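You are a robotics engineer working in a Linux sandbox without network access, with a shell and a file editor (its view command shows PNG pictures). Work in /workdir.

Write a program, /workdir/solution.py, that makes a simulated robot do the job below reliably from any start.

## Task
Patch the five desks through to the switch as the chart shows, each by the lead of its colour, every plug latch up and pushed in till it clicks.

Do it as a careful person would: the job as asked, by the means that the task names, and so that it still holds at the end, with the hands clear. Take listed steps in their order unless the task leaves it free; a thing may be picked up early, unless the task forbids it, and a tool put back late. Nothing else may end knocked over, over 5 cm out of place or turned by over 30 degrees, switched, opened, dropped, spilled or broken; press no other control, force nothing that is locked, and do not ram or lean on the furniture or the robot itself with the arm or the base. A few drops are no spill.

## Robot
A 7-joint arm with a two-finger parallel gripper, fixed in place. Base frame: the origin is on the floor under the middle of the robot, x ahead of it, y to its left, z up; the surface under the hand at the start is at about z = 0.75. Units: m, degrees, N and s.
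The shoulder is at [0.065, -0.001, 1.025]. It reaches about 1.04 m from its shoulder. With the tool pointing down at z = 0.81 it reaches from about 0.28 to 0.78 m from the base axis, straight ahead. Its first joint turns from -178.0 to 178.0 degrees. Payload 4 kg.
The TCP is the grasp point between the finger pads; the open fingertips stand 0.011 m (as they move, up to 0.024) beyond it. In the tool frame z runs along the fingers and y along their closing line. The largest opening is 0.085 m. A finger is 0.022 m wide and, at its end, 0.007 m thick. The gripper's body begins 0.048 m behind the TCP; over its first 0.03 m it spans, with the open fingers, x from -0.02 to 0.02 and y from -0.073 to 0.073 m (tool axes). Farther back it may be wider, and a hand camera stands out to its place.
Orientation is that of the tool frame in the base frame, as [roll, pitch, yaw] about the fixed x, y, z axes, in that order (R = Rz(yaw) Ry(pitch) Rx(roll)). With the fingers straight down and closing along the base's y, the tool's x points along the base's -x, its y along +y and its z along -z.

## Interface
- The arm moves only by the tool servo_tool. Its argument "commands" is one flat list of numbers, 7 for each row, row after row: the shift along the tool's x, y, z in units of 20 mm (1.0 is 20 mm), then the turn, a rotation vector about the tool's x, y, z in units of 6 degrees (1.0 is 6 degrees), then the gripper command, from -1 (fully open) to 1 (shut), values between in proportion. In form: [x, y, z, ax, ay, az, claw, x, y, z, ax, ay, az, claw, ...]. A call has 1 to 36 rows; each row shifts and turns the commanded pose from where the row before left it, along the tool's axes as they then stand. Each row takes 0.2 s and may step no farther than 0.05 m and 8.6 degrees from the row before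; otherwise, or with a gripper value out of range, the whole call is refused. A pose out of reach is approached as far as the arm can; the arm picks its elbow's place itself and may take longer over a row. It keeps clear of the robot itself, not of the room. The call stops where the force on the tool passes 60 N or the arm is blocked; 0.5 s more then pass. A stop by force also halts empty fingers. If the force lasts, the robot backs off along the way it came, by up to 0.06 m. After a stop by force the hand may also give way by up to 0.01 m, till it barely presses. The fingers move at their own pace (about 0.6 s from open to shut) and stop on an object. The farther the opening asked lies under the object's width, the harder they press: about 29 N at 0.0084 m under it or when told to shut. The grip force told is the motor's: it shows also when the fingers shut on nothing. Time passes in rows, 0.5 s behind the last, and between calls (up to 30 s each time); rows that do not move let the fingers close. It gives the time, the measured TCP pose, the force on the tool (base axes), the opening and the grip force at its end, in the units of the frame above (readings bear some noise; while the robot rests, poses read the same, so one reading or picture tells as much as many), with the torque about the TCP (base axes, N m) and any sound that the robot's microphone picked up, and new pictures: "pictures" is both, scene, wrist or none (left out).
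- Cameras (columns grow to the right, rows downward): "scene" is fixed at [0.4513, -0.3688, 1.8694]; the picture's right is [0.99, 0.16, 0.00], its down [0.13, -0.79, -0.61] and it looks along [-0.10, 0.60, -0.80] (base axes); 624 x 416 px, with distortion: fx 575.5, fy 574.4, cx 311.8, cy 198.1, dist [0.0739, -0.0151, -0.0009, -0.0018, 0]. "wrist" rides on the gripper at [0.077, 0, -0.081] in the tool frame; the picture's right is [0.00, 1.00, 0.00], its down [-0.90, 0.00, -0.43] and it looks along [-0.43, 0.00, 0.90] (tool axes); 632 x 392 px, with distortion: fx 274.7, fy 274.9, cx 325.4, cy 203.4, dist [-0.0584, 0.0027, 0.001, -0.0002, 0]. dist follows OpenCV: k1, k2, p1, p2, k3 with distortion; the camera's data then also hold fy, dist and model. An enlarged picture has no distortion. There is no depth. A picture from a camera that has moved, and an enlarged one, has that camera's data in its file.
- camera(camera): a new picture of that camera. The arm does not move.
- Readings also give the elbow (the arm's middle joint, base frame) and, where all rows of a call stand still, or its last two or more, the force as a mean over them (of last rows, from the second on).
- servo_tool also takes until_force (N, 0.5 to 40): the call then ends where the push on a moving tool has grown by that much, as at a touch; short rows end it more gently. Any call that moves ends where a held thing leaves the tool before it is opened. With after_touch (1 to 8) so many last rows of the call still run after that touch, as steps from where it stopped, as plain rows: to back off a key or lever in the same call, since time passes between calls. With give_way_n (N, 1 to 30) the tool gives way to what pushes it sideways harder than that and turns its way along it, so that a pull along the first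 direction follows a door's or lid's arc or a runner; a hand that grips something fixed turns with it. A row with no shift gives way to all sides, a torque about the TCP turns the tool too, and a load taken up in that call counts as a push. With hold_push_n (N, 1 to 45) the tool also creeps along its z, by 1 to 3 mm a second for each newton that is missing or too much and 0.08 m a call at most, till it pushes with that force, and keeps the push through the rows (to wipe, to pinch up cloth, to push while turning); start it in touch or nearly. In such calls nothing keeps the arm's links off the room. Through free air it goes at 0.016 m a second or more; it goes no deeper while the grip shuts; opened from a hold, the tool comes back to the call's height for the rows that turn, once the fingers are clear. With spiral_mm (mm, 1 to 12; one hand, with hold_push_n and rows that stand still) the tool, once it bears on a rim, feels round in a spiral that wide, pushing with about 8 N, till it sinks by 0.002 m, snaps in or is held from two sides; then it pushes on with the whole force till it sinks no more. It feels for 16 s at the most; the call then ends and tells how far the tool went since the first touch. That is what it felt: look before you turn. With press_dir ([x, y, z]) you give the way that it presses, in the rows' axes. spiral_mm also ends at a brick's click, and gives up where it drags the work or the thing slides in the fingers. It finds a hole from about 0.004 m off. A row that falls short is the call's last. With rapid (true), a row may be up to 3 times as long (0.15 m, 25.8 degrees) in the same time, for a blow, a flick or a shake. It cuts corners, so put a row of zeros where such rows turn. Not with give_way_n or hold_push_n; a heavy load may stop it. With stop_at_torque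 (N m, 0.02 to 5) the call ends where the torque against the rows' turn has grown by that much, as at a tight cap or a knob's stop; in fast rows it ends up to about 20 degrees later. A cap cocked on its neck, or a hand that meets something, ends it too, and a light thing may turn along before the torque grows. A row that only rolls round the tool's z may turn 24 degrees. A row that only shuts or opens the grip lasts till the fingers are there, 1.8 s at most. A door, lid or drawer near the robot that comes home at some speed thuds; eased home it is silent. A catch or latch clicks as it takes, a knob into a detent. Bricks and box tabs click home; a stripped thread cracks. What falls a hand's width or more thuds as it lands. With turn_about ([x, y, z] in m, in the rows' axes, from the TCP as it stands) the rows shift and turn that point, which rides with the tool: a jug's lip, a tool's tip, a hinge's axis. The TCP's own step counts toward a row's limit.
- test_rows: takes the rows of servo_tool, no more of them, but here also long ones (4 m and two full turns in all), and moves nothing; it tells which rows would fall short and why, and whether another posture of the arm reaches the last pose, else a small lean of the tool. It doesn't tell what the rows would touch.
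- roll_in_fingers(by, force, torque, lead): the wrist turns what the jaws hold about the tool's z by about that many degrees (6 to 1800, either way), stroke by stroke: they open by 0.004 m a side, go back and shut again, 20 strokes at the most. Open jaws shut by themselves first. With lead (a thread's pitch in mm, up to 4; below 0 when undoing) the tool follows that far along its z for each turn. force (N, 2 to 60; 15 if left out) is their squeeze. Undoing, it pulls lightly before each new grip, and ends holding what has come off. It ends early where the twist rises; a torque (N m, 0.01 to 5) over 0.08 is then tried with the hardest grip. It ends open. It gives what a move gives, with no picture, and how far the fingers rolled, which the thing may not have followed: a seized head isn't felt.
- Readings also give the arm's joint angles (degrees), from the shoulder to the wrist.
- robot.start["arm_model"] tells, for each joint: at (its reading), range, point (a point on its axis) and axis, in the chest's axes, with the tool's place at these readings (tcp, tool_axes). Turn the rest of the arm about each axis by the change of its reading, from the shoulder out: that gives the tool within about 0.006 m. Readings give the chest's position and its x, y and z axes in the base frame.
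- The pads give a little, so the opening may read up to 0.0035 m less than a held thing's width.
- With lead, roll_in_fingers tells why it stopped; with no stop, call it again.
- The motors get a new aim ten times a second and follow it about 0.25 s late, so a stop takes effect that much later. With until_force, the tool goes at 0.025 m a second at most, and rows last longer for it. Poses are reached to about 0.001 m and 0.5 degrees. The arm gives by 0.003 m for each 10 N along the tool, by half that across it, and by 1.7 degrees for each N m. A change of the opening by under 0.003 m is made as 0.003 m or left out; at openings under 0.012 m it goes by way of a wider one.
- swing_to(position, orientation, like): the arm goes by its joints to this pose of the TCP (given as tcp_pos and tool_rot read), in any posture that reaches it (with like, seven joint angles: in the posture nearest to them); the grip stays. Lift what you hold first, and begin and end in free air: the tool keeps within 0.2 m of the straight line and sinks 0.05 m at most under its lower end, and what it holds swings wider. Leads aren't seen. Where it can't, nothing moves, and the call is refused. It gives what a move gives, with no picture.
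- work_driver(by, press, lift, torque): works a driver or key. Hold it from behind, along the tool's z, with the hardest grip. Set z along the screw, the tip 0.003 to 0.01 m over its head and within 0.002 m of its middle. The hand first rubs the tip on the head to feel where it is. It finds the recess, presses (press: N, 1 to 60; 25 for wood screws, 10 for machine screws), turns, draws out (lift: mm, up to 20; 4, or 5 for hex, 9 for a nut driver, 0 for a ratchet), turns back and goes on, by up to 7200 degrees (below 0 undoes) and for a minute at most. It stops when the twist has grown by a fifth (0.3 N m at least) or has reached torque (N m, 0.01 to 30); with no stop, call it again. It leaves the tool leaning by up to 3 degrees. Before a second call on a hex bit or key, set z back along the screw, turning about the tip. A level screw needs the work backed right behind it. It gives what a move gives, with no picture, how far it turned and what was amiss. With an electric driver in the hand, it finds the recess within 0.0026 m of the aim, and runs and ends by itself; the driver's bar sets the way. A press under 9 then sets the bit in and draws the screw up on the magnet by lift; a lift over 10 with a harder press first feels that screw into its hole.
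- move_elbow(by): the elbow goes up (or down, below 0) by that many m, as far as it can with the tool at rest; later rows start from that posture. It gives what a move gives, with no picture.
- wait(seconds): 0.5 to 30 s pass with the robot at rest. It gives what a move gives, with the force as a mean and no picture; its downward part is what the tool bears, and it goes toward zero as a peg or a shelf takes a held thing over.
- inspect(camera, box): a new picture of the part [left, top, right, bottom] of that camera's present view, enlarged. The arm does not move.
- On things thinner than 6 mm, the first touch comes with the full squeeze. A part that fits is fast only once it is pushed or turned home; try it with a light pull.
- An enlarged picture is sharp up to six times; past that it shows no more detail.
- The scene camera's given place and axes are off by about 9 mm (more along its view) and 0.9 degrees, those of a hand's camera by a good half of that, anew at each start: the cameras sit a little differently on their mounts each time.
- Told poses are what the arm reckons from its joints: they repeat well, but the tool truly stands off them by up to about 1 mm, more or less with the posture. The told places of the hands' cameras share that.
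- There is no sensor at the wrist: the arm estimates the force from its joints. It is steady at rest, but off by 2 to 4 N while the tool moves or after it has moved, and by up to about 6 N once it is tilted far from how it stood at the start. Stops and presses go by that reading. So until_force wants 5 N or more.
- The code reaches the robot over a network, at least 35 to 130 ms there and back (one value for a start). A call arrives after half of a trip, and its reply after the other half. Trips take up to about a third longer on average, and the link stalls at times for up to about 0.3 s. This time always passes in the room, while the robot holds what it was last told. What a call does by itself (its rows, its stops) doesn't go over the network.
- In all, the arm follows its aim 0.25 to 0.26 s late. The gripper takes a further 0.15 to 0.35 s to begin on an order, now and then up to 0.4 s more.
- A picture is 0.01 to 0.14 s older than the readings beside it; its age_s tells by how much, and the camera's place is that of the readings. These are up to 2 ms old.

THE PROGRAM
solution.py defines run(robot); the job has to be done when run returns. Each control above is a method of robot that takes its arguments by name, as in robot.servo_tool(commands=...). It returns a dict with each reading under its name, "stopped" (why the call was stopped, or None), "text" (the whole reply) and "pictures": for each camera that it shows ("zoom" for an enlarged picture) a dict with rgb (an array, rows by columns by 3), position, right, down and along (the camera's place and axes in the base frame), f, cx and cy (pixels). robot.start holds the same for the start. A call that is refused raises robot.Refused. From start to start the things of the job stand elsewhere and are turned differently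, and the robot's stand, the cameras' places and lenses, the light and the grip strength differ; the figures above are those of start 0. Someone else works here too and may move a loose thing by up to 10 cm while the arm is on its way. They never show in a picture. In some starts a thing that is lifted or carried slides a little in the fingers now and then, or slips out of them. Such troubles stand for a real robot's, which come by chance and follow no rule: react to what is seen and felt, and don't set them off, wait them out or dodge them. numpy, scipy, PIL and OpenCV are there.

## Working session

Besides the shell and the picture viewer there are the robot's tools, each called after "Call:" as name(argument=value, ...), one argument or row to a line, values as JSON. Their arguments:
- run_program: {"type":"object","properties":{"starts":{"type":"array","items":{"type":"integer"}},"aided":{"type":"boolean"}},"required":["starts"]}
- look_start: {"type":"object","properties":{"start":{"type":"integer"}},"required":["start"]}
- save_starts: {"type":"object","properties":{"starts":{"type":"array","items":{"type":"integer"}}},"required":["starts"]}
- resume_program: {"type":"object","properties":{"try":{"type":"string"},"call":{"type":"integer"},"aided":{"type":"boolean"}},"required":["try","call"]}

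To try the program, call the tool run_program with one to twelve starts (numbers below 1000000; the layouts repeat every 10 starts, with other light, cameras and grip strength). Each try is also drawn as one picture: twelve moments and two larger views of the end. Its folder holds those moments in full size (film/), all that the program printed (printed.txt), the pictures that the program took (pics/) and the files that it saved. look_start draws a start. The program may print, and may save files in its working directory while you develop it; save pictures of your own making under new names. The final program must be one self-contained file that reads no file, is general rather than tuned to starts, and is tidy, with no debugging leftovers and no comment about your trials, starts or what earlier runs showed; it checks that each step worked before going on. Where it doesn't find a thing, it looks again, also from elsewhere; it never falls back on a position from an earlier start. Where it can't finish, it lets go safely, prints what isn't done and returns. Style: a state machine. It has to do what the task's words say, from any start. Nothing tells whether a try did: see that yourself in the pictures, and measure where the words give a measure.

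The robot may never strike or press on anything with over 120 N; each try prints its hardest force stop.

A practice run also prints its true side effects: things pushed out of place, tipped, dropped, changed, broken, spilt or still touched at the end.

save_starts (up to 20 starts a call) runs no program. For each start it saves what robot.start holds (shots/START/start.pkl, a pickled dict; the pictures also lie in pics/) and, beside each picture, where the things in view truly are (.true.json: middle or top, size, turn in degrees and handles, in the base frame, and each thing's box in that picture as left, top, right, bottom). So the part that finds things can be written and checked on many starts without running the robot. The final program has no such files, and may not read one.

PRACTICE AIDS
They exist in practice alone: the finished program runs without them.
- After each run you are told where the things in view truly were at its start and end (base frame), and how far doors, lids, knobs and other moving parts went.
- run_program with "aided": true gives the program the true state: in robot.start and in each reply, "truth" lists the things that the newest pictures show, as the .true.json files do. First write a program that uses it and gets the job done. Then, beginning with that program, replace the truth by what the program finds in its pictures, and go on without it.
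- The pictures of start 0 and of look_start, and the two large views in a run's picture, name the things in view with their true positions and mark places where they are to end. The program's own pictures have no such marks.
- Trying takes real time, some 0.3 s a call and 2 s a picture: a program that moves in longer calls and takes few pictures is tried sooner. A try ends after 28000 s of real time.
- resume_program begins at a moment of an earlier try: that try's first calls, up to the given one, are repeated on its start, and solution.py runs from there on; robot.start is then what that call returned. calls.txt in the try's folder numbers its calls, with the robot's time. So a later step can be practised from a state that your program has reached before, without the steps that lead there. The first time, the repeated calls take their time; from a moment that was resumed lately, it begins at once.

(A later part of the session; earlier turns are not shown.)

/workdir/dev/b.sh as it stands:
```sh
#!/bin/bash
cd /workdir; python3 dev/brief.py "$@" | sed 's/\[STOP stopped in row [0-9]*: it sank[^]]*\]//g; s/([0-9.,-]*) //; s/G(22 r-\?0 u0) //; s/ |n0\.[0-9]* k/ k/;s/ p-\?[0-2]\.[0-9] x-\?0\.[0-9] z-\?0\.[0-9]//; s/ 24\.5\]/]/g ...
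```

Call:
run_program(
  starts=[100,101,102,103,104,105,106,107,108,109,111,112],
  aided=true,
)

```text
start 100: the program ran to its end; ended at 1628 s after 614 calls; force stops 0; side effects: none; picture: runs/024_start100/film.png
truly, at the start (base frame, m): yellow patch lead middle [0.587, 0.305, 0.753]; yellow plug middle [0.453, 0.385, 0.756], turned 62.0 degrees; yellow plug middle [0.472, 0.422, 0.756], turned 62.0 degrees; blue patch lead middle [0.447, 0.111, 0.753]; blue plug middle [0.34, 0.232, 0.756], turned 34.0 degrees; blue plug middle [0.375, 0.255, 0.756], turned 34.0 degrees; red patch lead middle [0.26, 0.569, 0.753]; red plug middle [0.363, 0.444, 0.756], turned -133.0 degrees; red plug middle [0.392, 0.475, 0.756], turned -133.0 degrees; green patch lead middle [0.116, 0.514, 0.753]; green plug middle [0.257, 0.434, 0.756], turned -112.0 degrees; green plug middle [0.272, 0.473, 0.756], turned -112.0 degrees; orange patch lead middle [0.147, 0.363, 0.752]; orange plug middle [0.287, 0.282, 0.756], turned -113.0 degrees; orange plug middle [0.303, 0.321, 0.756], turned -113.0 degrees
truly, at the end (base frame, m): yellow patch lead middle [0.627, 0.262, 0.765]; yellow plug middle [0.516, 0.274, 0.756], turned 89.0 degrees; yellow plug middle [0.537, 0.382, 0.78], turned -44.0 degrees; blue patch lead middle [0.324, 0.403, 0.784]; blue plug middle [0.325, 0.595, 0.78], turned -45.0 degrees; blue plug middle [0.51, 0.41, 0.78], turned -46.0 degrees; red patch lead middle [0.377, 0.354, 0.763]; red plug middle [0.591, 0.329, 0.78], turned -46.0 degrees; red plug middle [0.352, 0.568, 0.78], turned -44.0 degrees; green patch lead middle [0.376, 0.342, 0.762]; green plug middle [0.564, 0.356, 0.779], turned -44.0 degrees; green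 plug middle [0.379, 0.541, 0.78], turned -45.0 degrees; orange patch lead middle [0.441, 0.282, 0.761]; orange plug middle [0.644, 0.275, 0.78], turned -46.0 degrees; orange plug middle [0.433, 0.487, 0.78], turned -44.0 degrees
Not done: yellow lead in 007

start 101: the program ran to its end; ended at 954 s after 367 calls; force stops 0; side effects: none; picture: runs/024_start101/film.png
truly, at the start (base frame, m): yellow patch lead middle [0.483, 0.253, 0.754]; yellow plug middle [0.414, 0.399, 0.756], turned 16.0 degrees; yellow plug middle [0.454, 0.41, 0.756], turned 16.0 degrees; blue patch lead middle [0.61, 0.191, 0.753]; blue plug middle [0.484, 0.293, 0.756], turned 44.0 degrees; blue plug middle [0.514, 0.322, 0.756], turned 44.0 degrees; red patch lead middle [0.318, 0.61, 0.754]; red plug middle [0.416, 0.478, 0.756], turned -143.0 degrees; red plug middle [0.44, 0.51, 0.756], turned -135.0 degrees; green patch lead middle [0.246, 0.644, 0.754]; green plug middle [0.28, 0.49, 0.756], turned -155.0 degrees; green plug middle [0.347, 0.511, 0.756], turned -141.0 degrees; orange patch lead middle [0.226, 0.466, 0.753]; orange plug middle [0.292, 0.318, 0.756], turned -149.0 degrees; orange plug middle [0.327, 0.34, 0.756], turned -148.0 degrees
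truly, at the end (base frame, m): yellow patch lead middle [0.358, 0.438, 0.763]; yellow plug middle [0.334, 0.657, 0.78], turned -45.0 degrees; yellow plug middle [0.572, 0.418, 0.78], turned -46.0 degrees; blue patch lead middle [0.351, 0.432, 0.765]; blue plug middle [0.36, 0.63, 0.78], turned -44.0 degrees; blue plug middle [0.545, 0.445, 0.78], turned -46.0 degrees; red patch lead middle [0.416, 0.407, 0.762]; red plug middle [0.626, 0.365, 0.78], turned -46.0 degrees; red plug middle [0.387, 0.603, 0.78], turned -45.0 degrees; green patch lead middle [0.398, 0.386, 0.76]; green plug middle [0.599, 0.391, 0.78], turned -45.0 degrees; green plug middle [0.414, 0.577, 0.78], turned -45.0 degrees; orange patch lead middle [0.473, 0.319, 0.764]; orange plug middle [0.68, 0.311, 0.78], turned -45.0 degrees; orange plug middle [0.468, 0.523, 0.78], turned -45.0 degrees

start 102: the program ran to its end; ended at 1500 s after 624 calls; force stops 0; side effects: none; picture: runs/024_start102/film.png
truly, at the start (base frame, m): yellow patch lead middle [0.67, 0.162, 0.754]; yellow plug middle [0.58, 0.294, 0.756], turned 25.0 degrees; yellow plug middle [0.604, 0.31, 0.756], turned 33.0 degrees; blue patch lead middle [0.577, 0.153, 0.754]; blue plug middle [0.429, 0.2, 0.756], turned 57.0 degrees; blue plug middle [0.436, 0.244, 0.756], turned 62.0 degrees; red patch lead middle [0.224, 0.513, 0.755]; red plug middle [0.362, 0.427, 0.756], turned -112.0 degrees; red plug middle [0.378, 0.467, 0.757], turned -115.0 degrees; green patch lead middle [0.252, 0.547, 0.753]; green plug middle [0.269, 0.382, 0.756], turned -164.0 degrees; green plug middle [0.337, 0.407, 0.758], turned -161.0 degrees; orange patch lead middle [0.163, 0.35, 0.752]; orange plug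 middle [0.294, 0.256, 0.756], turned -118.0 degrees; orange plug middle [0.314, 0.293, 0.756], turned -118.0 degrees
truly, at the end (base frame, m): yellow patch lead middle [0.428, 0.236, 0.769]; yellow plug middle [0.508, 0.107, 0.762], turned -115.0 degrees; yellow plug middle [0.573, 0.347, 0.78], turned -44.0 degrees; blue patch lead middle [0.352, 0.361, 0.767]; blue plug middle [0.36, 0.559, 0.78], turned -44.0 degrees; blue plug middle [0.545, 0.374, 0.78], turned -45.0 degrees; red patch lead middle [0.41, 0.326, 0.767]; red plug middle [0.626, 0.294, 0.78], turned -46.0 degrees; red plug middle [0.387, 0.532, 0.78], turned -44.0 degrees; green patch lead middle [0.394, 0.322, 0.764]; green plug middle [0.599, 0.321, 0.78], turned -47.0 degrees; green plug middle [0.414, 0.506, 0.78], turned -44.0 degrees; orange patch lead middle [0.512, 0.284, 0.783]; orange plug middle [0.679, 0.24, 0.78], turned -46.0 degrees; orange plug middle [0.468, 0.452, 0.78], turned -43.0 degrees
Not done: yellow lead in 007

start 103: the program ran to its end; ended at 1136 s after 445 calls; force stops 0; side effects: none; picture: runs/024_start103/film.png
truly, at the start (base frame, m): yellow patch lead middle [0.553, 0.195, 0.753]; yellow plug middle [0.417, 0.283, 0.756], turned 50.0 degrees; yellow plug middle [0.444, 0.315, 0.756], turned 50.0 degrees; blue patch lead middle [0.434, 0.209, 0.753]; blue plug middle [0.287, 0.254, 0.756], turned 80.0 degrees; blue plug middle [0.294, 0.295, 0.756], turned 80.0 degrees; red patch lead middle [0.166, 0.67, 0.753]; red plug middle [0.233, 0.539, 0.756], turned -169.0 degrees; red plug middle [0.274, 0.547, 0.756], turned -169.0 degrees; green patch lead middle [0.168, 0.513, 0.753]; green plug middle [0.263, 0.382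, 0.756], turned -137.0 degrees; green plug middle [0.293, 0.411, 0.756], turned -137.0 degrees; orange patch lead middle [0.067, 0.356, 0.749]; orange plug middle [0.214, 0.291, 0.756], turned -107.0 degrees; orange plug middle [0.226, 0.331, 0.756], turned -107.0 degrees
truly, at the end (base frame, m): yellow patch lead middle [0.261, 0.403, 0.763]; yellow plug middle [0.228, 0.621, 0.78], turned -43.0 degrees; yellow plug middle [0.466, 0.383, 0.78], turned -46.0 degrees; blue patch lead middle [0.237, 0.406, 0.765]; blue plug middle [0.254, 0.595, 0.78], turned -45.0 degrees; blue plug middle [0.439, 0.41, 0.78], turned -45.0 degrees; red patch lead middle [0.295, 0.36, 0.766]; red plug middle [0.52, 0.329, 0.78], turned -46.0 degrees; red plug middle [0.281, 0.568, 0.78], turned -45.0 degrees; green patch lead middle [0.299, 0.342, 0.764]; green plug middle [0.493, 0.356, 0.78], turned -46.0 degrees; green plug middle [0.308, 0.541, 0.78], turned -44.0 degrees; orange patch lead middle [0.369, 0.283, 0.761]; orange plug middle [0.574, 0.275, 0.78], turned -46.0 degrees; orange plug middle [0.362, 0.487, 0.78], turned -44.0 degrees

start 104: the program ran to its end; ended at 1058 s after 419 calls; force stops 0; side effects: none; picture: runs/024_start104/film.png
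truly, at the start (base frame, m): yellow patch lead middle [0.635, 0.203, 0.753]; yellow plug middle [0.49, 0.276, 0.756], turned 56.0 degrees; yellow plug middle [0.514, 0.311, 0.756], turned 56.0 degrees; blue patch lead middle [0.571, 0.059, 0.753]; blue plug middle [0.461, 0.178, 0.756], turned 35.0 degrees; blue plug middle [0.495, 0.202, 0.756], turned 35.0 degrees; red patch lead middle [0.252, 0.555, 0.753]; red plug middle [0.362, 0.436, 0.756], turned -130.0 degrees; red plug middle [0.389, 0.468, 0.756], turned -130.0 degrees; green patch lead middle [0.301, 0.451, 0.753]; green plug middle [0.39, 0.334, 0.756], turned -159.0 degrees; green plug middle [0.429, 0.349, 0.756], turned -159.0 degrees; orange patch lead middle [0.232, 0.377, 0.753]; orange plug middle [0.34, 0.257, 0.756], turned -130.0 degrees; orange plug middle [0.367, 0.289, 0.756], turned -130.0 degrees
truly, at the end (base frame, m): yellow patch lead middle [0.357, 0.374, 0.763]; yellow plug middle [0.333, 0.587, 0.78], turned -45.0 degrees; yellow plug middle [0.572, 0.348, 0.78], turned -46.0 degrees; blue patch lead middle [0.35, 0.362, 0.764]; blue plug middle [0.36, 0.56, 0.78], turned -45.0 degrees; blue plug middle [0.545, 0.375, 0.78], turned -46.0 degrees; red patch lead middle [0.412, 0.319, 0.763]; red plug middle [0.626, 0.294, 0.78], turned -46.0 degrees; red plug middle [0.387, 0.533, 0.78], turned -44.0 degrees; green patch lead middle [0.418, 0.301, 0.761]; green plug middle [0.599, 0.321, 0.78], turned -46.0 degrees; green plug middle [0.414, 0.506, 0.78], turned -44.0 degrees; orange patch lead middle [0.473, 0.248, 0.765]; orange plug middle [0.68, 0.24, 0.78], turned -45.0 degrees; orange plug middle [0.468, 0.452, 0.78], turned -44.0 degrees

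start 105: the program ran to its end; ended at 979 s after 404 calls; force stops 0; side effects: none; picture: runs/024_start105/film.png
truly, at the start (base frame, m): yellow patch lead middle [0.603, -0.126, 0.753]; yellow plug middle [0.546, 0.02, 0.756], turned 24.0 degrees; yellow plug middle [0.584, 0.037, 0.756], turned 24.0 degrees; blue patch lead middle [0.37, -0.124, 0.752]; blue plug middle [0.434, 0.024, 0.756], turned -31.0 degrees; blue plug middle [0.47, 0.003, 0.756], turned -31.0 degrees; red patch lead middle [0.632, 0.365, 0.753]; red plug middle [0.608, 0.21, 0.756], turned 169.0 degrees; red plug middle [0.649, 0.202, 0.756], turned 169.0 degrees; green patch lead middle [0.475, 0.395, 0.754]; green plug middle [0.472, 0.235, 0.756], turned -175.0 degrees; green plug middle [0.499, 0.234, 0.756], turned -178.0 degrees; orange patch lead middle [0.427, 0.279, 0.753]; orange plug middle [0.399, 0.116, 0.756], turned 177.0 degrees; orange plug middle [0.441, 0.122, 0.756], turned 176.0 degrees
truly, at the end (base frame, m): yellow patch lead middle [0.52, 0.15, 0.766]; yellow plug middle [0.65, 0.329, 0.78], turned -89.0 degrees; yellow plug middle [0.65, -0.009, 0.78], turned -90.0 degrees; blue patch lead middle [0.517, 0.162, 0.76]; blue plug middle [0.65, 0.291, 0.78], turned -89.0 degrees; blue plug middle [0.65, 0.029, 0.78], turned -90.0 degrees; red patch lead middle [0.519, 0.104, 0.762]; red plug middle [0.65, -0.084, 0.78], turned -91.0 degrees; red plug middle [0.65, 0.254, 0.78], turned -90.0 degrees; green patch lead middle [0.506, 0.1, 0.763]; green plug middle [0.65, -0.047, 0.78], turned -90.0 degrees; green plug middle [0.65, 0.215, 0.78], turned -90.0 degrees; orange patch lead middle [0.51, -0.009, 0.764]; orange plug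 middle [0.651, -0.161, 0.78], turned -90.0 degrees; orange plug middle [0.65, 0.139, 0.78], turned -90.0 degrees

start 106: the program ran to its end; ended at 1249 s after 505 calls; force stops 0; side effects: none; picture: runs/024_start106/film.png
truly, at the start (base frame, m): yellow patch lead middle [0.563, 0.216, 0.753]; yellow plug middle [0.451, 0.333, 0.756], turned 36.0 degrees; yellow plug middle [0.485, 0.358, 0.756], turned 36.0 degrees; blue patch lead middle [0.427, 0.118, 0.753]; blue plug middle [0.285, 0.196, 0.756], turned 54.0 degrees; blue plug middle [0.31, 0.23, 0.756], turned 54.0 degrees; red patch lead middle [0.245, 0.482, 0.753]; red plug middle [0.376, 0.382, 0.756], turned -108.0 degrees; red plug middle [0.389, 0.422, 0.756], turned -108.0 degrees; green patch lead middle [0.097, 0.541, 0.754]; green plug middle [0.158, 0.399, 0.756], turned -136.0 degrees; green plug middle [0.225, 0.428, 0.756], turned -137.0 degrees; orange patch lead middle [0.151, 0.429, 0.753]; orange plug middle [0.258, 0.309, 0.756], turned -128.0 degrees; orange plug middle [0.286, 0.34, 0.756], turned -132.0 degrees
truly, at the end (base frame, m): yellow patch lead middle [0.301, 0.362, 0.764]; yellow plug middle [0.263, 0.586, 0.78], turned -43.0 degrees; yellow plug middle [0.502, 0.348, 0.78], turned -45.0 degrees; blue patch lead middle [0.281, 0.36, 0.768]; blue plug middle [0.289, 0.56, 0.78], turned -45.0 degrees; blue plug middle [0.475, 0.374, 0.78], turned -46.0 degrees; red patch lead middle [0.332, 0.33, 0.765]; red plug middle [0.555, 0.294, 0.78], turned -46.0 degrees; red plug middle [0.316, 0.533, 0.78], turned -44.0 degrees; green patch lead middle [0.323, 0.325, 0.762]; green plug middle [0.528, 0.321, 0.78], turned -46.0 degrees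; green plug middle [0.343, 0.506, 0.78], turned -45.0 degrees; orange patch lead middle [0.394, 0.266, 0.765]; orange plug middle [0.609, 0.24, 0.78], turned -45.0 degrees; orange plug middle [0.397, 0.452, 0.78], turned -43.0 degrees

start 107: the program ran to its end; ended at 1277 s after 481 calls; force stops 0; side effects: none; picture: runs/024_start107/film.png
truly, at the start (base frame, m): yellow patch lead middle [0.537, 0.365, 0.753]; yellow plug middle [0.403, 0.443, 0.756], turned 65.0 degrees; yellow plug middle [0.421, 0.481, 0.756], turned 65.0 degrees; blue patch lead middle [0.356, 0.221, 0.753]; blue plug middle [0.247, 0.341, 0.756], turned 35.0 degrees; blue plug middle [0.282, 0.365, 0.756], turned 35.0 degrees; red patch lead middle [0.162, 0.746, 0.753]; red plug middle [0.233, 0.607, 0.756], turned -156.0 degrees; red plug middle [0.272, 0.624, 0.756], turned -156.0 degrees; green patch lead middle [0.148, 0.579, 0.753]; green plug middle [0.229, 0.439, 0.756], turned -142.0 degrees; green plug middle [0.262, 0.465, 0.756], turned -142.0 degrees; orange patch lead middle [0.001, 0.623, 0.753]; orange plug middle [0.082, 0.483, 0.756], turned -143.0 degrees; orange plug middle [0.115, 0.509, 0.756], turned -143.0 degrees
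truly, at the end (base frame, m): yellow patch lead middle [0.207, 0.525, 0.764]; yellow plug middle [0.192, 0.728, 0.78], turned -44.0 degrees; yellow plug middle [0.431, 0.489, 0.78], turned -46.0 degrees; blue patch lead middle [0.209, 0.503, 0.765]; blue plug middle [0.219, 0.701, 0.78], turned -45.0 degrees; blue plug middle [0.404, 0.516, 0.78], turned -46.0 degrees; red patch lead middle [0.274, 0.458, 0.761]; red plug middle [0.484, 0.435, 0.78], turned -46.0 degrees; red plug middle [0.246, 0.674, 0.78], turned -45.0 degrees; green patch lead middle [0.266, 0.448, 0.761]; green plug middle [0.458, 0.462, 0.78], turned -45.0 degrees; green plug middle [0.273, 0.647, 0.78], turned -44.0 degrees; orange patch lead middle [0.369, 0.417, 0.769]; orange plug middle [0.538, 0.381, 0.78], turned -45.0 degrees; orange plug middle [0.326, 0.593, 0.78], turned -44.0 degrees

start 108: the program ran to its end; ended at 1333 s after 533 calls; force stops 0; side effects: none; picture: runs/024_start108/film.png
truly, at the start (base frame, m): yellow patch lead middle [0.625, 0.266, 0.753]; yellow plug middle [0.486, 0.336, 0.756], turned 67.0 degrees; yellow plug middle [0.503, 0.375, 0.756], turned 67.0 degrees; blue patch lead middle [0.41, 0.187, 0.753]; blue plug middle [0.309, 0.313, 0.756], turned 31.0 degrees; blue plug middle [0.345, 0.335, 0.756], turned 31.0 degrees; red patch lead middle [0.239, 0.582, 0.754]; red plug middle [0.365, 0.48, 0.756], turned -122.0 degrees; red plug middle [0.385, 0.515, 0.756], turned -123.0 degrees; green patch lead middle [0.227, 0.583, 0.755]; green plug middle [0.261, 0.43, 0.756], turned -151.0 degrees; green plug middle [0.307, 0.438, 0.756], turned -159.0 degrees; orange patch lead middle [0.095, 0.501, 0.753]; orange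 plug middle [0.188, 0.37, 0.756], turned -137.0 degrees; orange plug middle [0.219, 0.398, 0.756], turned -137.0 degrees
truly, at the end (base frame, m): yellow patch lead middle [0.306, 0.431, 0.76]; yellow plug middle [0.263, 0.657, 0.78], turned -44.0 degrees; yellow plug middle [0.502, 0.418, 0.78], turned -44.0 degrees; blue patch lead middle [0.282, 0.431, 0.764]; blue plug middle [0.29, 0.63, 0.78], turned -45.0 degrees; blue plug middle [0.475, 0.445, 0.78], turned -45.0 degrees; red patch lead middle [0.337, 0.397, 0.763]; red plug middle [0.555, 0.365, 0.78], turned -47.0 degrees; red plug middle [0.317, 0.603, 0.78], turned -44.0 degrees; green patch lead middle [0.329, 0.388, 0.761]; green plug middle [0.528, 0.392, 0.78], turned -46.0 degrees; green plug middle [0.343, 0.576, 0.78], turned -44.0 degrees; orange patch lead middle [0.422, 0.365, 0.776]; orange plug middle [0.609, 0.311, 0.78], turned -45.0 degrees; orange plug middle [0.397, 0.522, 0.78], turned -43.0 degrees

start 109: the program ran to its end; ended at 1250 s after 467 calls; force stops 0; side effects: none; picture: runs/024_start109/film.png
truly, at the start (base frame, m): yellow patch lead middle [0.625, -0.08, 0.753]; yellow plug middle [0.57, 0.064, 0.756], turned 28.0 degrees; yellow plug middle [0.608, 0.084, 0.756], turned 28.0 degrees; blue patch lead middle [0.35, -0.108, 0.75]; blue plug middle [0.407, 0.044, 0.756], turned -28.0 degrees; blue plug middle [0.444, 0.024, 0.756], turned -28.0 degrees; red patch lead middle [0.64, 0.338, 0.753]; red plug middle [0.607, 0.187, 0.756], turned 161.0 degrees; red plug middle [0.647, 0.174, 0.756], turned 161.0 degrees; green patch lead middle [0.503, 0.298, 0.753]; green plug middle [0.499, 0.136, 0.756], turned -174.0 degrees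; green plug middle [0.541, 0.141, 0.756], turned -174.0 degrees; orange patch lead middle [0.421, 0.335, 0.753]; orange plug middle [0.419, 0.174, 0.756], turned -173.0 degrees; orange plug middle [0.461, 0.179, 0.756], turned -173.0 degrees
truly, at the end (base frame, m): yellow patch lead middle [0.529, 0.19, 0.763]; yellow plug middle [0.65, 0.329, 0.78], turned -89.0 degrees; yellow plug middle [0.65, -0.008, 0.78], turned -92.0 degrees; blue patch lead middle [0.507, 0.141, 0.761]; blue plug middle [0.65, 0.291, 0.78], turned -89.0 degrees; blue plug middle [0.65, 0.029, 0.78], turned -90.0 degrees; red patch lead middle [0.545, 0.071, 0.768]; red plug middle [0.65, -0.085, 0.78], turned -90.0 degrees; red plug middle [0.65, 0.253, 0.78], turned -89.0 degrees; green patch lead middle [0.507, 0.097, 0.761]; green plug middle [0.65, -0.046, 0.78], turned -91.0 degrees; green plug middle [0.65, 0.215, 0.78], turned -90.0 degrees; orange patch lead middle [0.549, -0.012, 0.769]; orange plug middle [0.651, -0.161, 0.78], turned -90.0 degrees; orange plug middle [0.65, 0.139, 0.78], turned -89.0 degrees

start 111: the program ran to its end; ended at 1042 s after 406 calls; force stops 0; side effects: none; picture: runs/024_start111/film.png
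truly, at the start (base frame, m): yellow patch lead middle [0.483, 0.253, 0.754]; yellow plug middle [0.414, 0.399, 0.756], turned 16.0 degrees; yellow plug middle [0.454, 0.41, 0.756], turned 16.0 degrees; blue patch lead middle [0.61, 0.191, 0.753]; blue plug middle [0.484, 0.293, 0.756], turned 44.0 degrees; blue plug middle [0.514, 0.322, 0.756], turned 44.0 degrees; red patch lead middle [0.318, 0.61, 0.754]; red plug middle [0.416, 0.478, 0.756], turned -143.0 degrees; red plug middle [0.44, 0.51, 0.756], turned -135.0 degrees; green patch lead middle [0.246, 0.644, 0.754]; green plug middle [0.28, 0.49, 0.756], turned -155.0 degrees; green plug middle [0.347, 0.511, 0.756], turned -141.0 degrees; orange patch lead middle [0.226, 0.466, 0.753]; orange plug middle [0.292, 0.318, 0.756], turned -149.0 degrees; orange plug middle [0.327, 0.34, 0.756], turned -148.0 degrees
truly, at the end (base frame, m): yellow patch lead middle [0.357, 0.438, 0.763]; yellow plug middle [0.333, 0.657, 0.78], turned -44.0 degrees; yellow plug middle [0.572, 0.418, 0.78], turned -46.0 degrees; blue patch lead middle [0.351, 0.432, 0.765]; blue plug middle [0.36, 0.63, 0.78], turned -44.0 degrees; blue plug middle [0.545, 0.445, 0.78], turned -46.0 degrees; red patch lead middle [0.415, 0.408, 0.762]; red plug middle [0.626, 0.365, 0.78], turned -46.0 degrees; red plug middle [0.387, 0.603, 0.78], turned -44.0 degrees; green patch lead middle [0.398, 0.387, 0.76]; green plug middle [0.599, 0.391, 0.78], turned -46.0 degrees; green plug middle [0.414, 0.577, 0.78], turned -45.0 degrees; orange patch lead middle [0.473, 0.319, 0.764]; orange plug middle [0.68, 0.311, 0.78], turned -45.0 degrees; orange plug middle [0.468, 0.523, 0.78], turned -45.0 degrees

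start 112: the program ran to its end; ended at 1577 s after 620 calls; force stops 0; side effects: none; picture: runs/024_start112/film.png
truly, at the start (base frame, m): yellow patch lead middle [0.67, 0.162, 0.754]; yellow plug middle [0.58, 0.294, 0.756], turned 25.0 degrees; yellow plug middle [0.604, 0.31, 0.756], turned 33.0 degrees; blue patch lead middle [0.577, 0.153, 0.754]; blue plug middle [0.429, 0.2, 0.756], turned 57.0 degrees; blue plug middle [0.436, 0.244, 0.756], turned 62.0 degrees; red patch lead middle [0.224, 0.513, 0.755]; red plug middle [0.362, 0.427, 0.756], turned -112.0 degrees; red plug middle [0.378, 0.467, 0.757], turned -115.0 degrees; green patch lead middle [0.252, 0.547, 0.753]; green plug middle [0.269, 0.382, 0.756], turned -165.0 degrees; green plug middle [0.337, 0.408, 0.758], turned -161.0 degrees; orange patch lead middle [0.163, 0.35, 0.752]; orange plug middle [0.294, 0.256, 0.756], turned -118.0 degrees; orange plug middle [0.314, 0.293, 0.756], turned -118.0 degrees
truly, at the end (base frame, m): yellow patch lead middle [0.346, 0.323, 0.771]; yellow plug middle [0.185, 0.489, 0.76], turned 143.0 degrees; yellow plug middle [0.572, 0.348, 0.78], turned -46.0 degrees; blue patch lead middle [0.352, 0.36, 0.764]; blue plug middle [0.361, 0.559, 0.78], turned -43.0 degrees; blue plug middle [0.545, 0.375, 0.78], turned -46.0 degrees; red patch lead middle [0.41, 0.329, 0.763]; red plug middle [0.626, 0.294, 0.78], turned -47.0 degrees; red plug middle [0.387, 0.532, 0.78], turned -43.0 degrees; green patch lead middle [0.386, 0.351, 0.762]; green plug middle [0.599, 0.321, 0.78], turned -46.0 degrees; green plug middle [0.414, 0.506, 0.78], turned -46.0 degrees; orange patch lead middle [0.46, 0.267, 0.761]; orange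 plug middle [0.679, 0.24, 0.78], turned -47.0 degrees; orange plug middle [0.467, 0.452, 0.78], turned -46.0 degrees
Not done: yellow lead in 007
```

```bash
cd /workdir && for r in runs/024*; do echo -n "${r: -3}:$(tail -1 $r/notes.txt | awk '{print $6}') "; done; echo; cat dev/brief.py | head -40; W=130 dev/b.sh 024_start100
```

```text
100:29 101:14 102:29 103:18 104:17 105:15 106:23 107:22 108:23 109:21 111:17 112:29 
import sys,re
for r in sys.argv[1:]:
    print('=====',r); line=''
    for l in open(f'/workdir/runs/{r}/notes.txt'):
        l=l.rstrip(); m=re.match(r'\[(\d+)\] t=(\d+) (\w+) (\w+) lead in (\w+) P\d\((.*?),(.*?),.*? y(\S+) .* s(\S+)\)',l)
        if m:
            if line: print(line)
            line=f'{m[1]} {m[3][:3]} {m[4][:3]}>{m[5]} ({float(m[6]):.3f},{float(m[7]):.3f}) {float(m[8]):.0f} s{m[9]}';continue
        s=re.sub(r'^\s*\[\d+\] ','',l).strip()
        if s.startswith('near'):
            m=re.search(r's(\S+)\) notch (\S+) covered (\w+) (.*)',s); line+=f' |n{m[1]} k{float(m[2])*1e3:.1f}{" cov" if m[3]=="True" else ""} {m[4].replace("gap","").replace("roll","r").replace("run","u")}'
        elif s.startswith('truth-est'):
            m=re.match(r'truth-est \[(.*?)\] yaw (\S+) tilt (\S+)',s); v=[float(x) for x in m[1].split()]
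            if max(map(abs,v))>1.7 or abs(float(m[2]))>2: line+=f' ERR{v} y{m[2]} t{m[3]}'
        elif s.startswith('touched'):
            w=s.split(); line+=f' h{float(w[1])*1e3:.0f}'+(f' g{float(w[3])*1e3:.1f}' if len(w)>3 else '')
        elif s.startswith('shut'): line+=f' g{float(s.split()[1])*1e3:.1f}'
        elif s.startswith('carried'):
            v=[float(x) for x in re.search(r'\[(.*?)\]',s)[1].split()]
            if max(map(abs,v))>4.5: line+=f' F{v}'
        elif s.startswith('align'):
            m=re.search(r' p(\S+) r\S+ s(\S+)\) \[(.*?)\] (\w+) (\[.*?\]|\w+) (\S+)',s); v=[round(float(x),1) for x in m[3].split()]
            line+=f' |a{m[2]} p{m[1]} x{v[0]} z{v[2]} k{float(m[6])*1e3:.1f}'+(' NONOSE' if m[4]=='False' else '')+(' NOJACK' if m[5]=='False' else '')
        elif s.startswith('met'): line+=f' m{float(s.split()[1])*1e3:.0f}'
        elif s.startswith('pressed'): line+=f' P{s.split()[1]}'+('!' if 'snap' in s else '')
        elif s.startswith('home') or s.startswith('order') or s.startswith('calibrated'): pass
        elif s.startswith('lay'): line+=' '+re.sub(r'\s+',' ',s).replace(' 0. ]',']').replace('. ',' ').replace('[ ','[')
        elif s.startswith('pinned'): line+=' LOW' if 'True' in s else ''
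        elif s.startswith('lifted'): line+=f' lk{float(s.split()[-1])*1e3:.1f}'
        elif s.startswith('spiral'): line+=f' sp{float(s.split()[1])*1e3:.0f}'
        elif s.startswith('seat'):
            m=re.search(r's(\S+)\) \[\s*(\S+)',s); line+=f' S{float(m[2]):.1f}k{float(s.split()[-1])*1e3:.1f}'+(f'(s{m[1]})' if float(m[1])<0.7 else '')
        elif s.startswith('tow'): line+=' tow'+(' None' if 'None' in s else re.sub(r'\s+',' ',s[3:]).replace(' 0.7748',''))
        elif s.startswith('chart') or s.startswith('File') or s.startswith('~') or s.startswith('^'): pass
        elif '->' in s: line+=' >'+s.split('-> ')[1][:6]
        else: line+=' ['+s[:90]+']'
    print(line)
===== 024_start100
 [shunt 2 [-83.6 337.7 ] [-90.2 480.2  26.8] 0 20 [-97.4 209.9 -55.4 211.9]] [shunt 0 [ -27.2 -284.6  ] [-209.4 -509.8  ] -28 0 [ 
80 ora>012; 107 ora>6; 137 gre>010; 163 gre>3; 192 red>009; 220 red>4 0 G(19 r0 u0) LOW OK
247 yel>2; 274 yel>007 85 None t90 >PICK
276 TOW yel>007 85 tow [-131.3 -146.3] SWING [-144. -133.6] 25 g4.0
291 yel>007 90 None >PICK
293 TOW yel>007 90 tow [-168.8 -203.2] PULL [-227.6 -352.] 13 g3.1
308 yel>007 90 None >PICK
310 TOW yel>007 90 tow [-168.4 -214.6] PULL [-219.3 -366.3] 13 g3.1
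325 yel>007 95 None >PICK
327 TOW yel>007 95 tow [-168.2 -217.1] PULL [-220.5 -368.3] 12 g3.7
342 yel>007 95 None >PICK
344 TOW yel>007 95 tow [-167.6 -214.] PULL [-218.6 -365.7] 12 g3.7
359 yel>007 95 None >PICK
361 TOW yel>007 95 tow [-166.1 -206.9] PULL [-224.9 -355.7] 11 g3.1
376 yel>007 95 None >PICK
378 TOW yel>007 95 tow [-167. -202.9] PULL [-246.3 -142.] -29 g3.7
393 yel>007 85 None >PICK
395 TOW yel>007 85 tow [-193.4 -179.] PULL [-249.4 -121.8] -24 g3.7
410 yel>007 80 None >PICK
412 TOW yel>007 80 tow [-231.7 -156.7] PULL [ -89.9 -398.1] 63 g3.7
427 blu>1 140 None >PICK
429 blu>008 135 None >PICK
431 SHU blu>1 140 [shunt 1 [-274.8 -438.4  ] [-199.9 -520.3  ] 13 0 [-265.6 -259.2 -277.9 -268.2]]
444 blu>1 155 G(22 r-0 u42) |a0.68 p1.6 x1.0 z4.0 k0.9 t90 m-4 >ENTER m1  sp9 P17! S-0.0k2.0
476 TOW blu>008 -126 s0.00 tow [-282.9 -116.7] PULL [-115.2 132.] 34 g3.1 [unhook [-131.2   88.5  202.1] [-0.1 -3.7 -2.8]]
498 TOW blu>008 -150 s0.00 tow [-288.4 38.1] PULL [ -69.2 -136.2] -13 g2.8
514 TOW blu>008 -180 s0.00 tow [-296.7 -79.1] PULL [-179.4 -355.2] -16 g2.8 [unhook [-180.3 -348.4  123.2] [ 1.7  6.6 -1.7]]
535 TOW blu>008 -140 tow [-299.8 -280.5] SWING [-210.8 -344.2] 25 g3.7 SHORT
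553 blu>008; 584 TOW yel>007 -175 tow [ -24. -299.8] PULL [-186.9 -415.7] -54 h2 g1.2 CHECKS [time 1628.1 calls 614 rounds 29]
```

```bash
cd /workdir && wc -l src/*.py && ls runs | tail -15 && cat dev/b.sh
```

```text
   83 src/a_head.py
  135 src/b_arm.py
   78 src/c_cam.py
  182 src/d_box.py
  115 src/e_read.py
  323 src/f_plug.py
  299 src/g_grasp.py
  710 src/h_job.py
 1925 total
023_start95
023_start96
023_start97
024_start100
024_start101
024_start102
024_start103
024_start104
024_start105
024_start106
024_start107
024_start108
024_start109
024_start111
024_start112
#!/bin/bash
cd /workdir; python3 dev/brief.py "$@" | sed 's/\[STOP stopped in row [0-9]*: it sank[^]]*\]//g; s/([0-9.,-]*) //; s/G(22 r-\?0 u0) //; s/ |n0\.[0-9]* k/ k/;s/ p-\?[0-2]\.[0-9] x-\?0\.[0-9] z-\?0\.[0-9]//; s/ 24\.5\]/]/g; s/ 42\.5\]/]/g; s/ g1[34]\.[0-9]//; s/\( S-\?[0-9.]*k[0-9.]*\((s[0-9.]*)\)\?\)\{3,\}/ CHECKS/; s/ \[SHORT [^]]*\]\]\?/ SHORT/g; s/ |a0\.[0-9]*\( p-\?[0-4]\.[0-9] x-\?[01]\.[0-9] z-\?[01]\.[0-9]\)\? k-\?[0-9.]*\( NONOSE\)\? m-\?[0-9]*\( *sp[0-9]*\)\? P17\( P24\)\?\( P31\)\?! S-\?0\.[0-9]k[0-9.]*\((s[0-9.]*)\)\?/ OK/; s/ h-\?[01] / /; s/ s0\.[89][0-9] / /; s/ k\(1\.[4-9]\|2\.[0-9]\) / /; s/ ERR[^]]*\] y[-0-9.]* t\([0-9]*\)/ t\1/g; s/ >CHOOSE//; s/ INS / /; s/ >LET_GO//' | cut -c1-${W:-150} | awk '{ if ($0 ~ /^[0-9]+ [a-z]+>[0-9]+ -?[0-9]+ (LOW )?OK$/) printf "%s %s%s; ", $1, $2, ($4=="LOW"?" L":""); else print }'
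```

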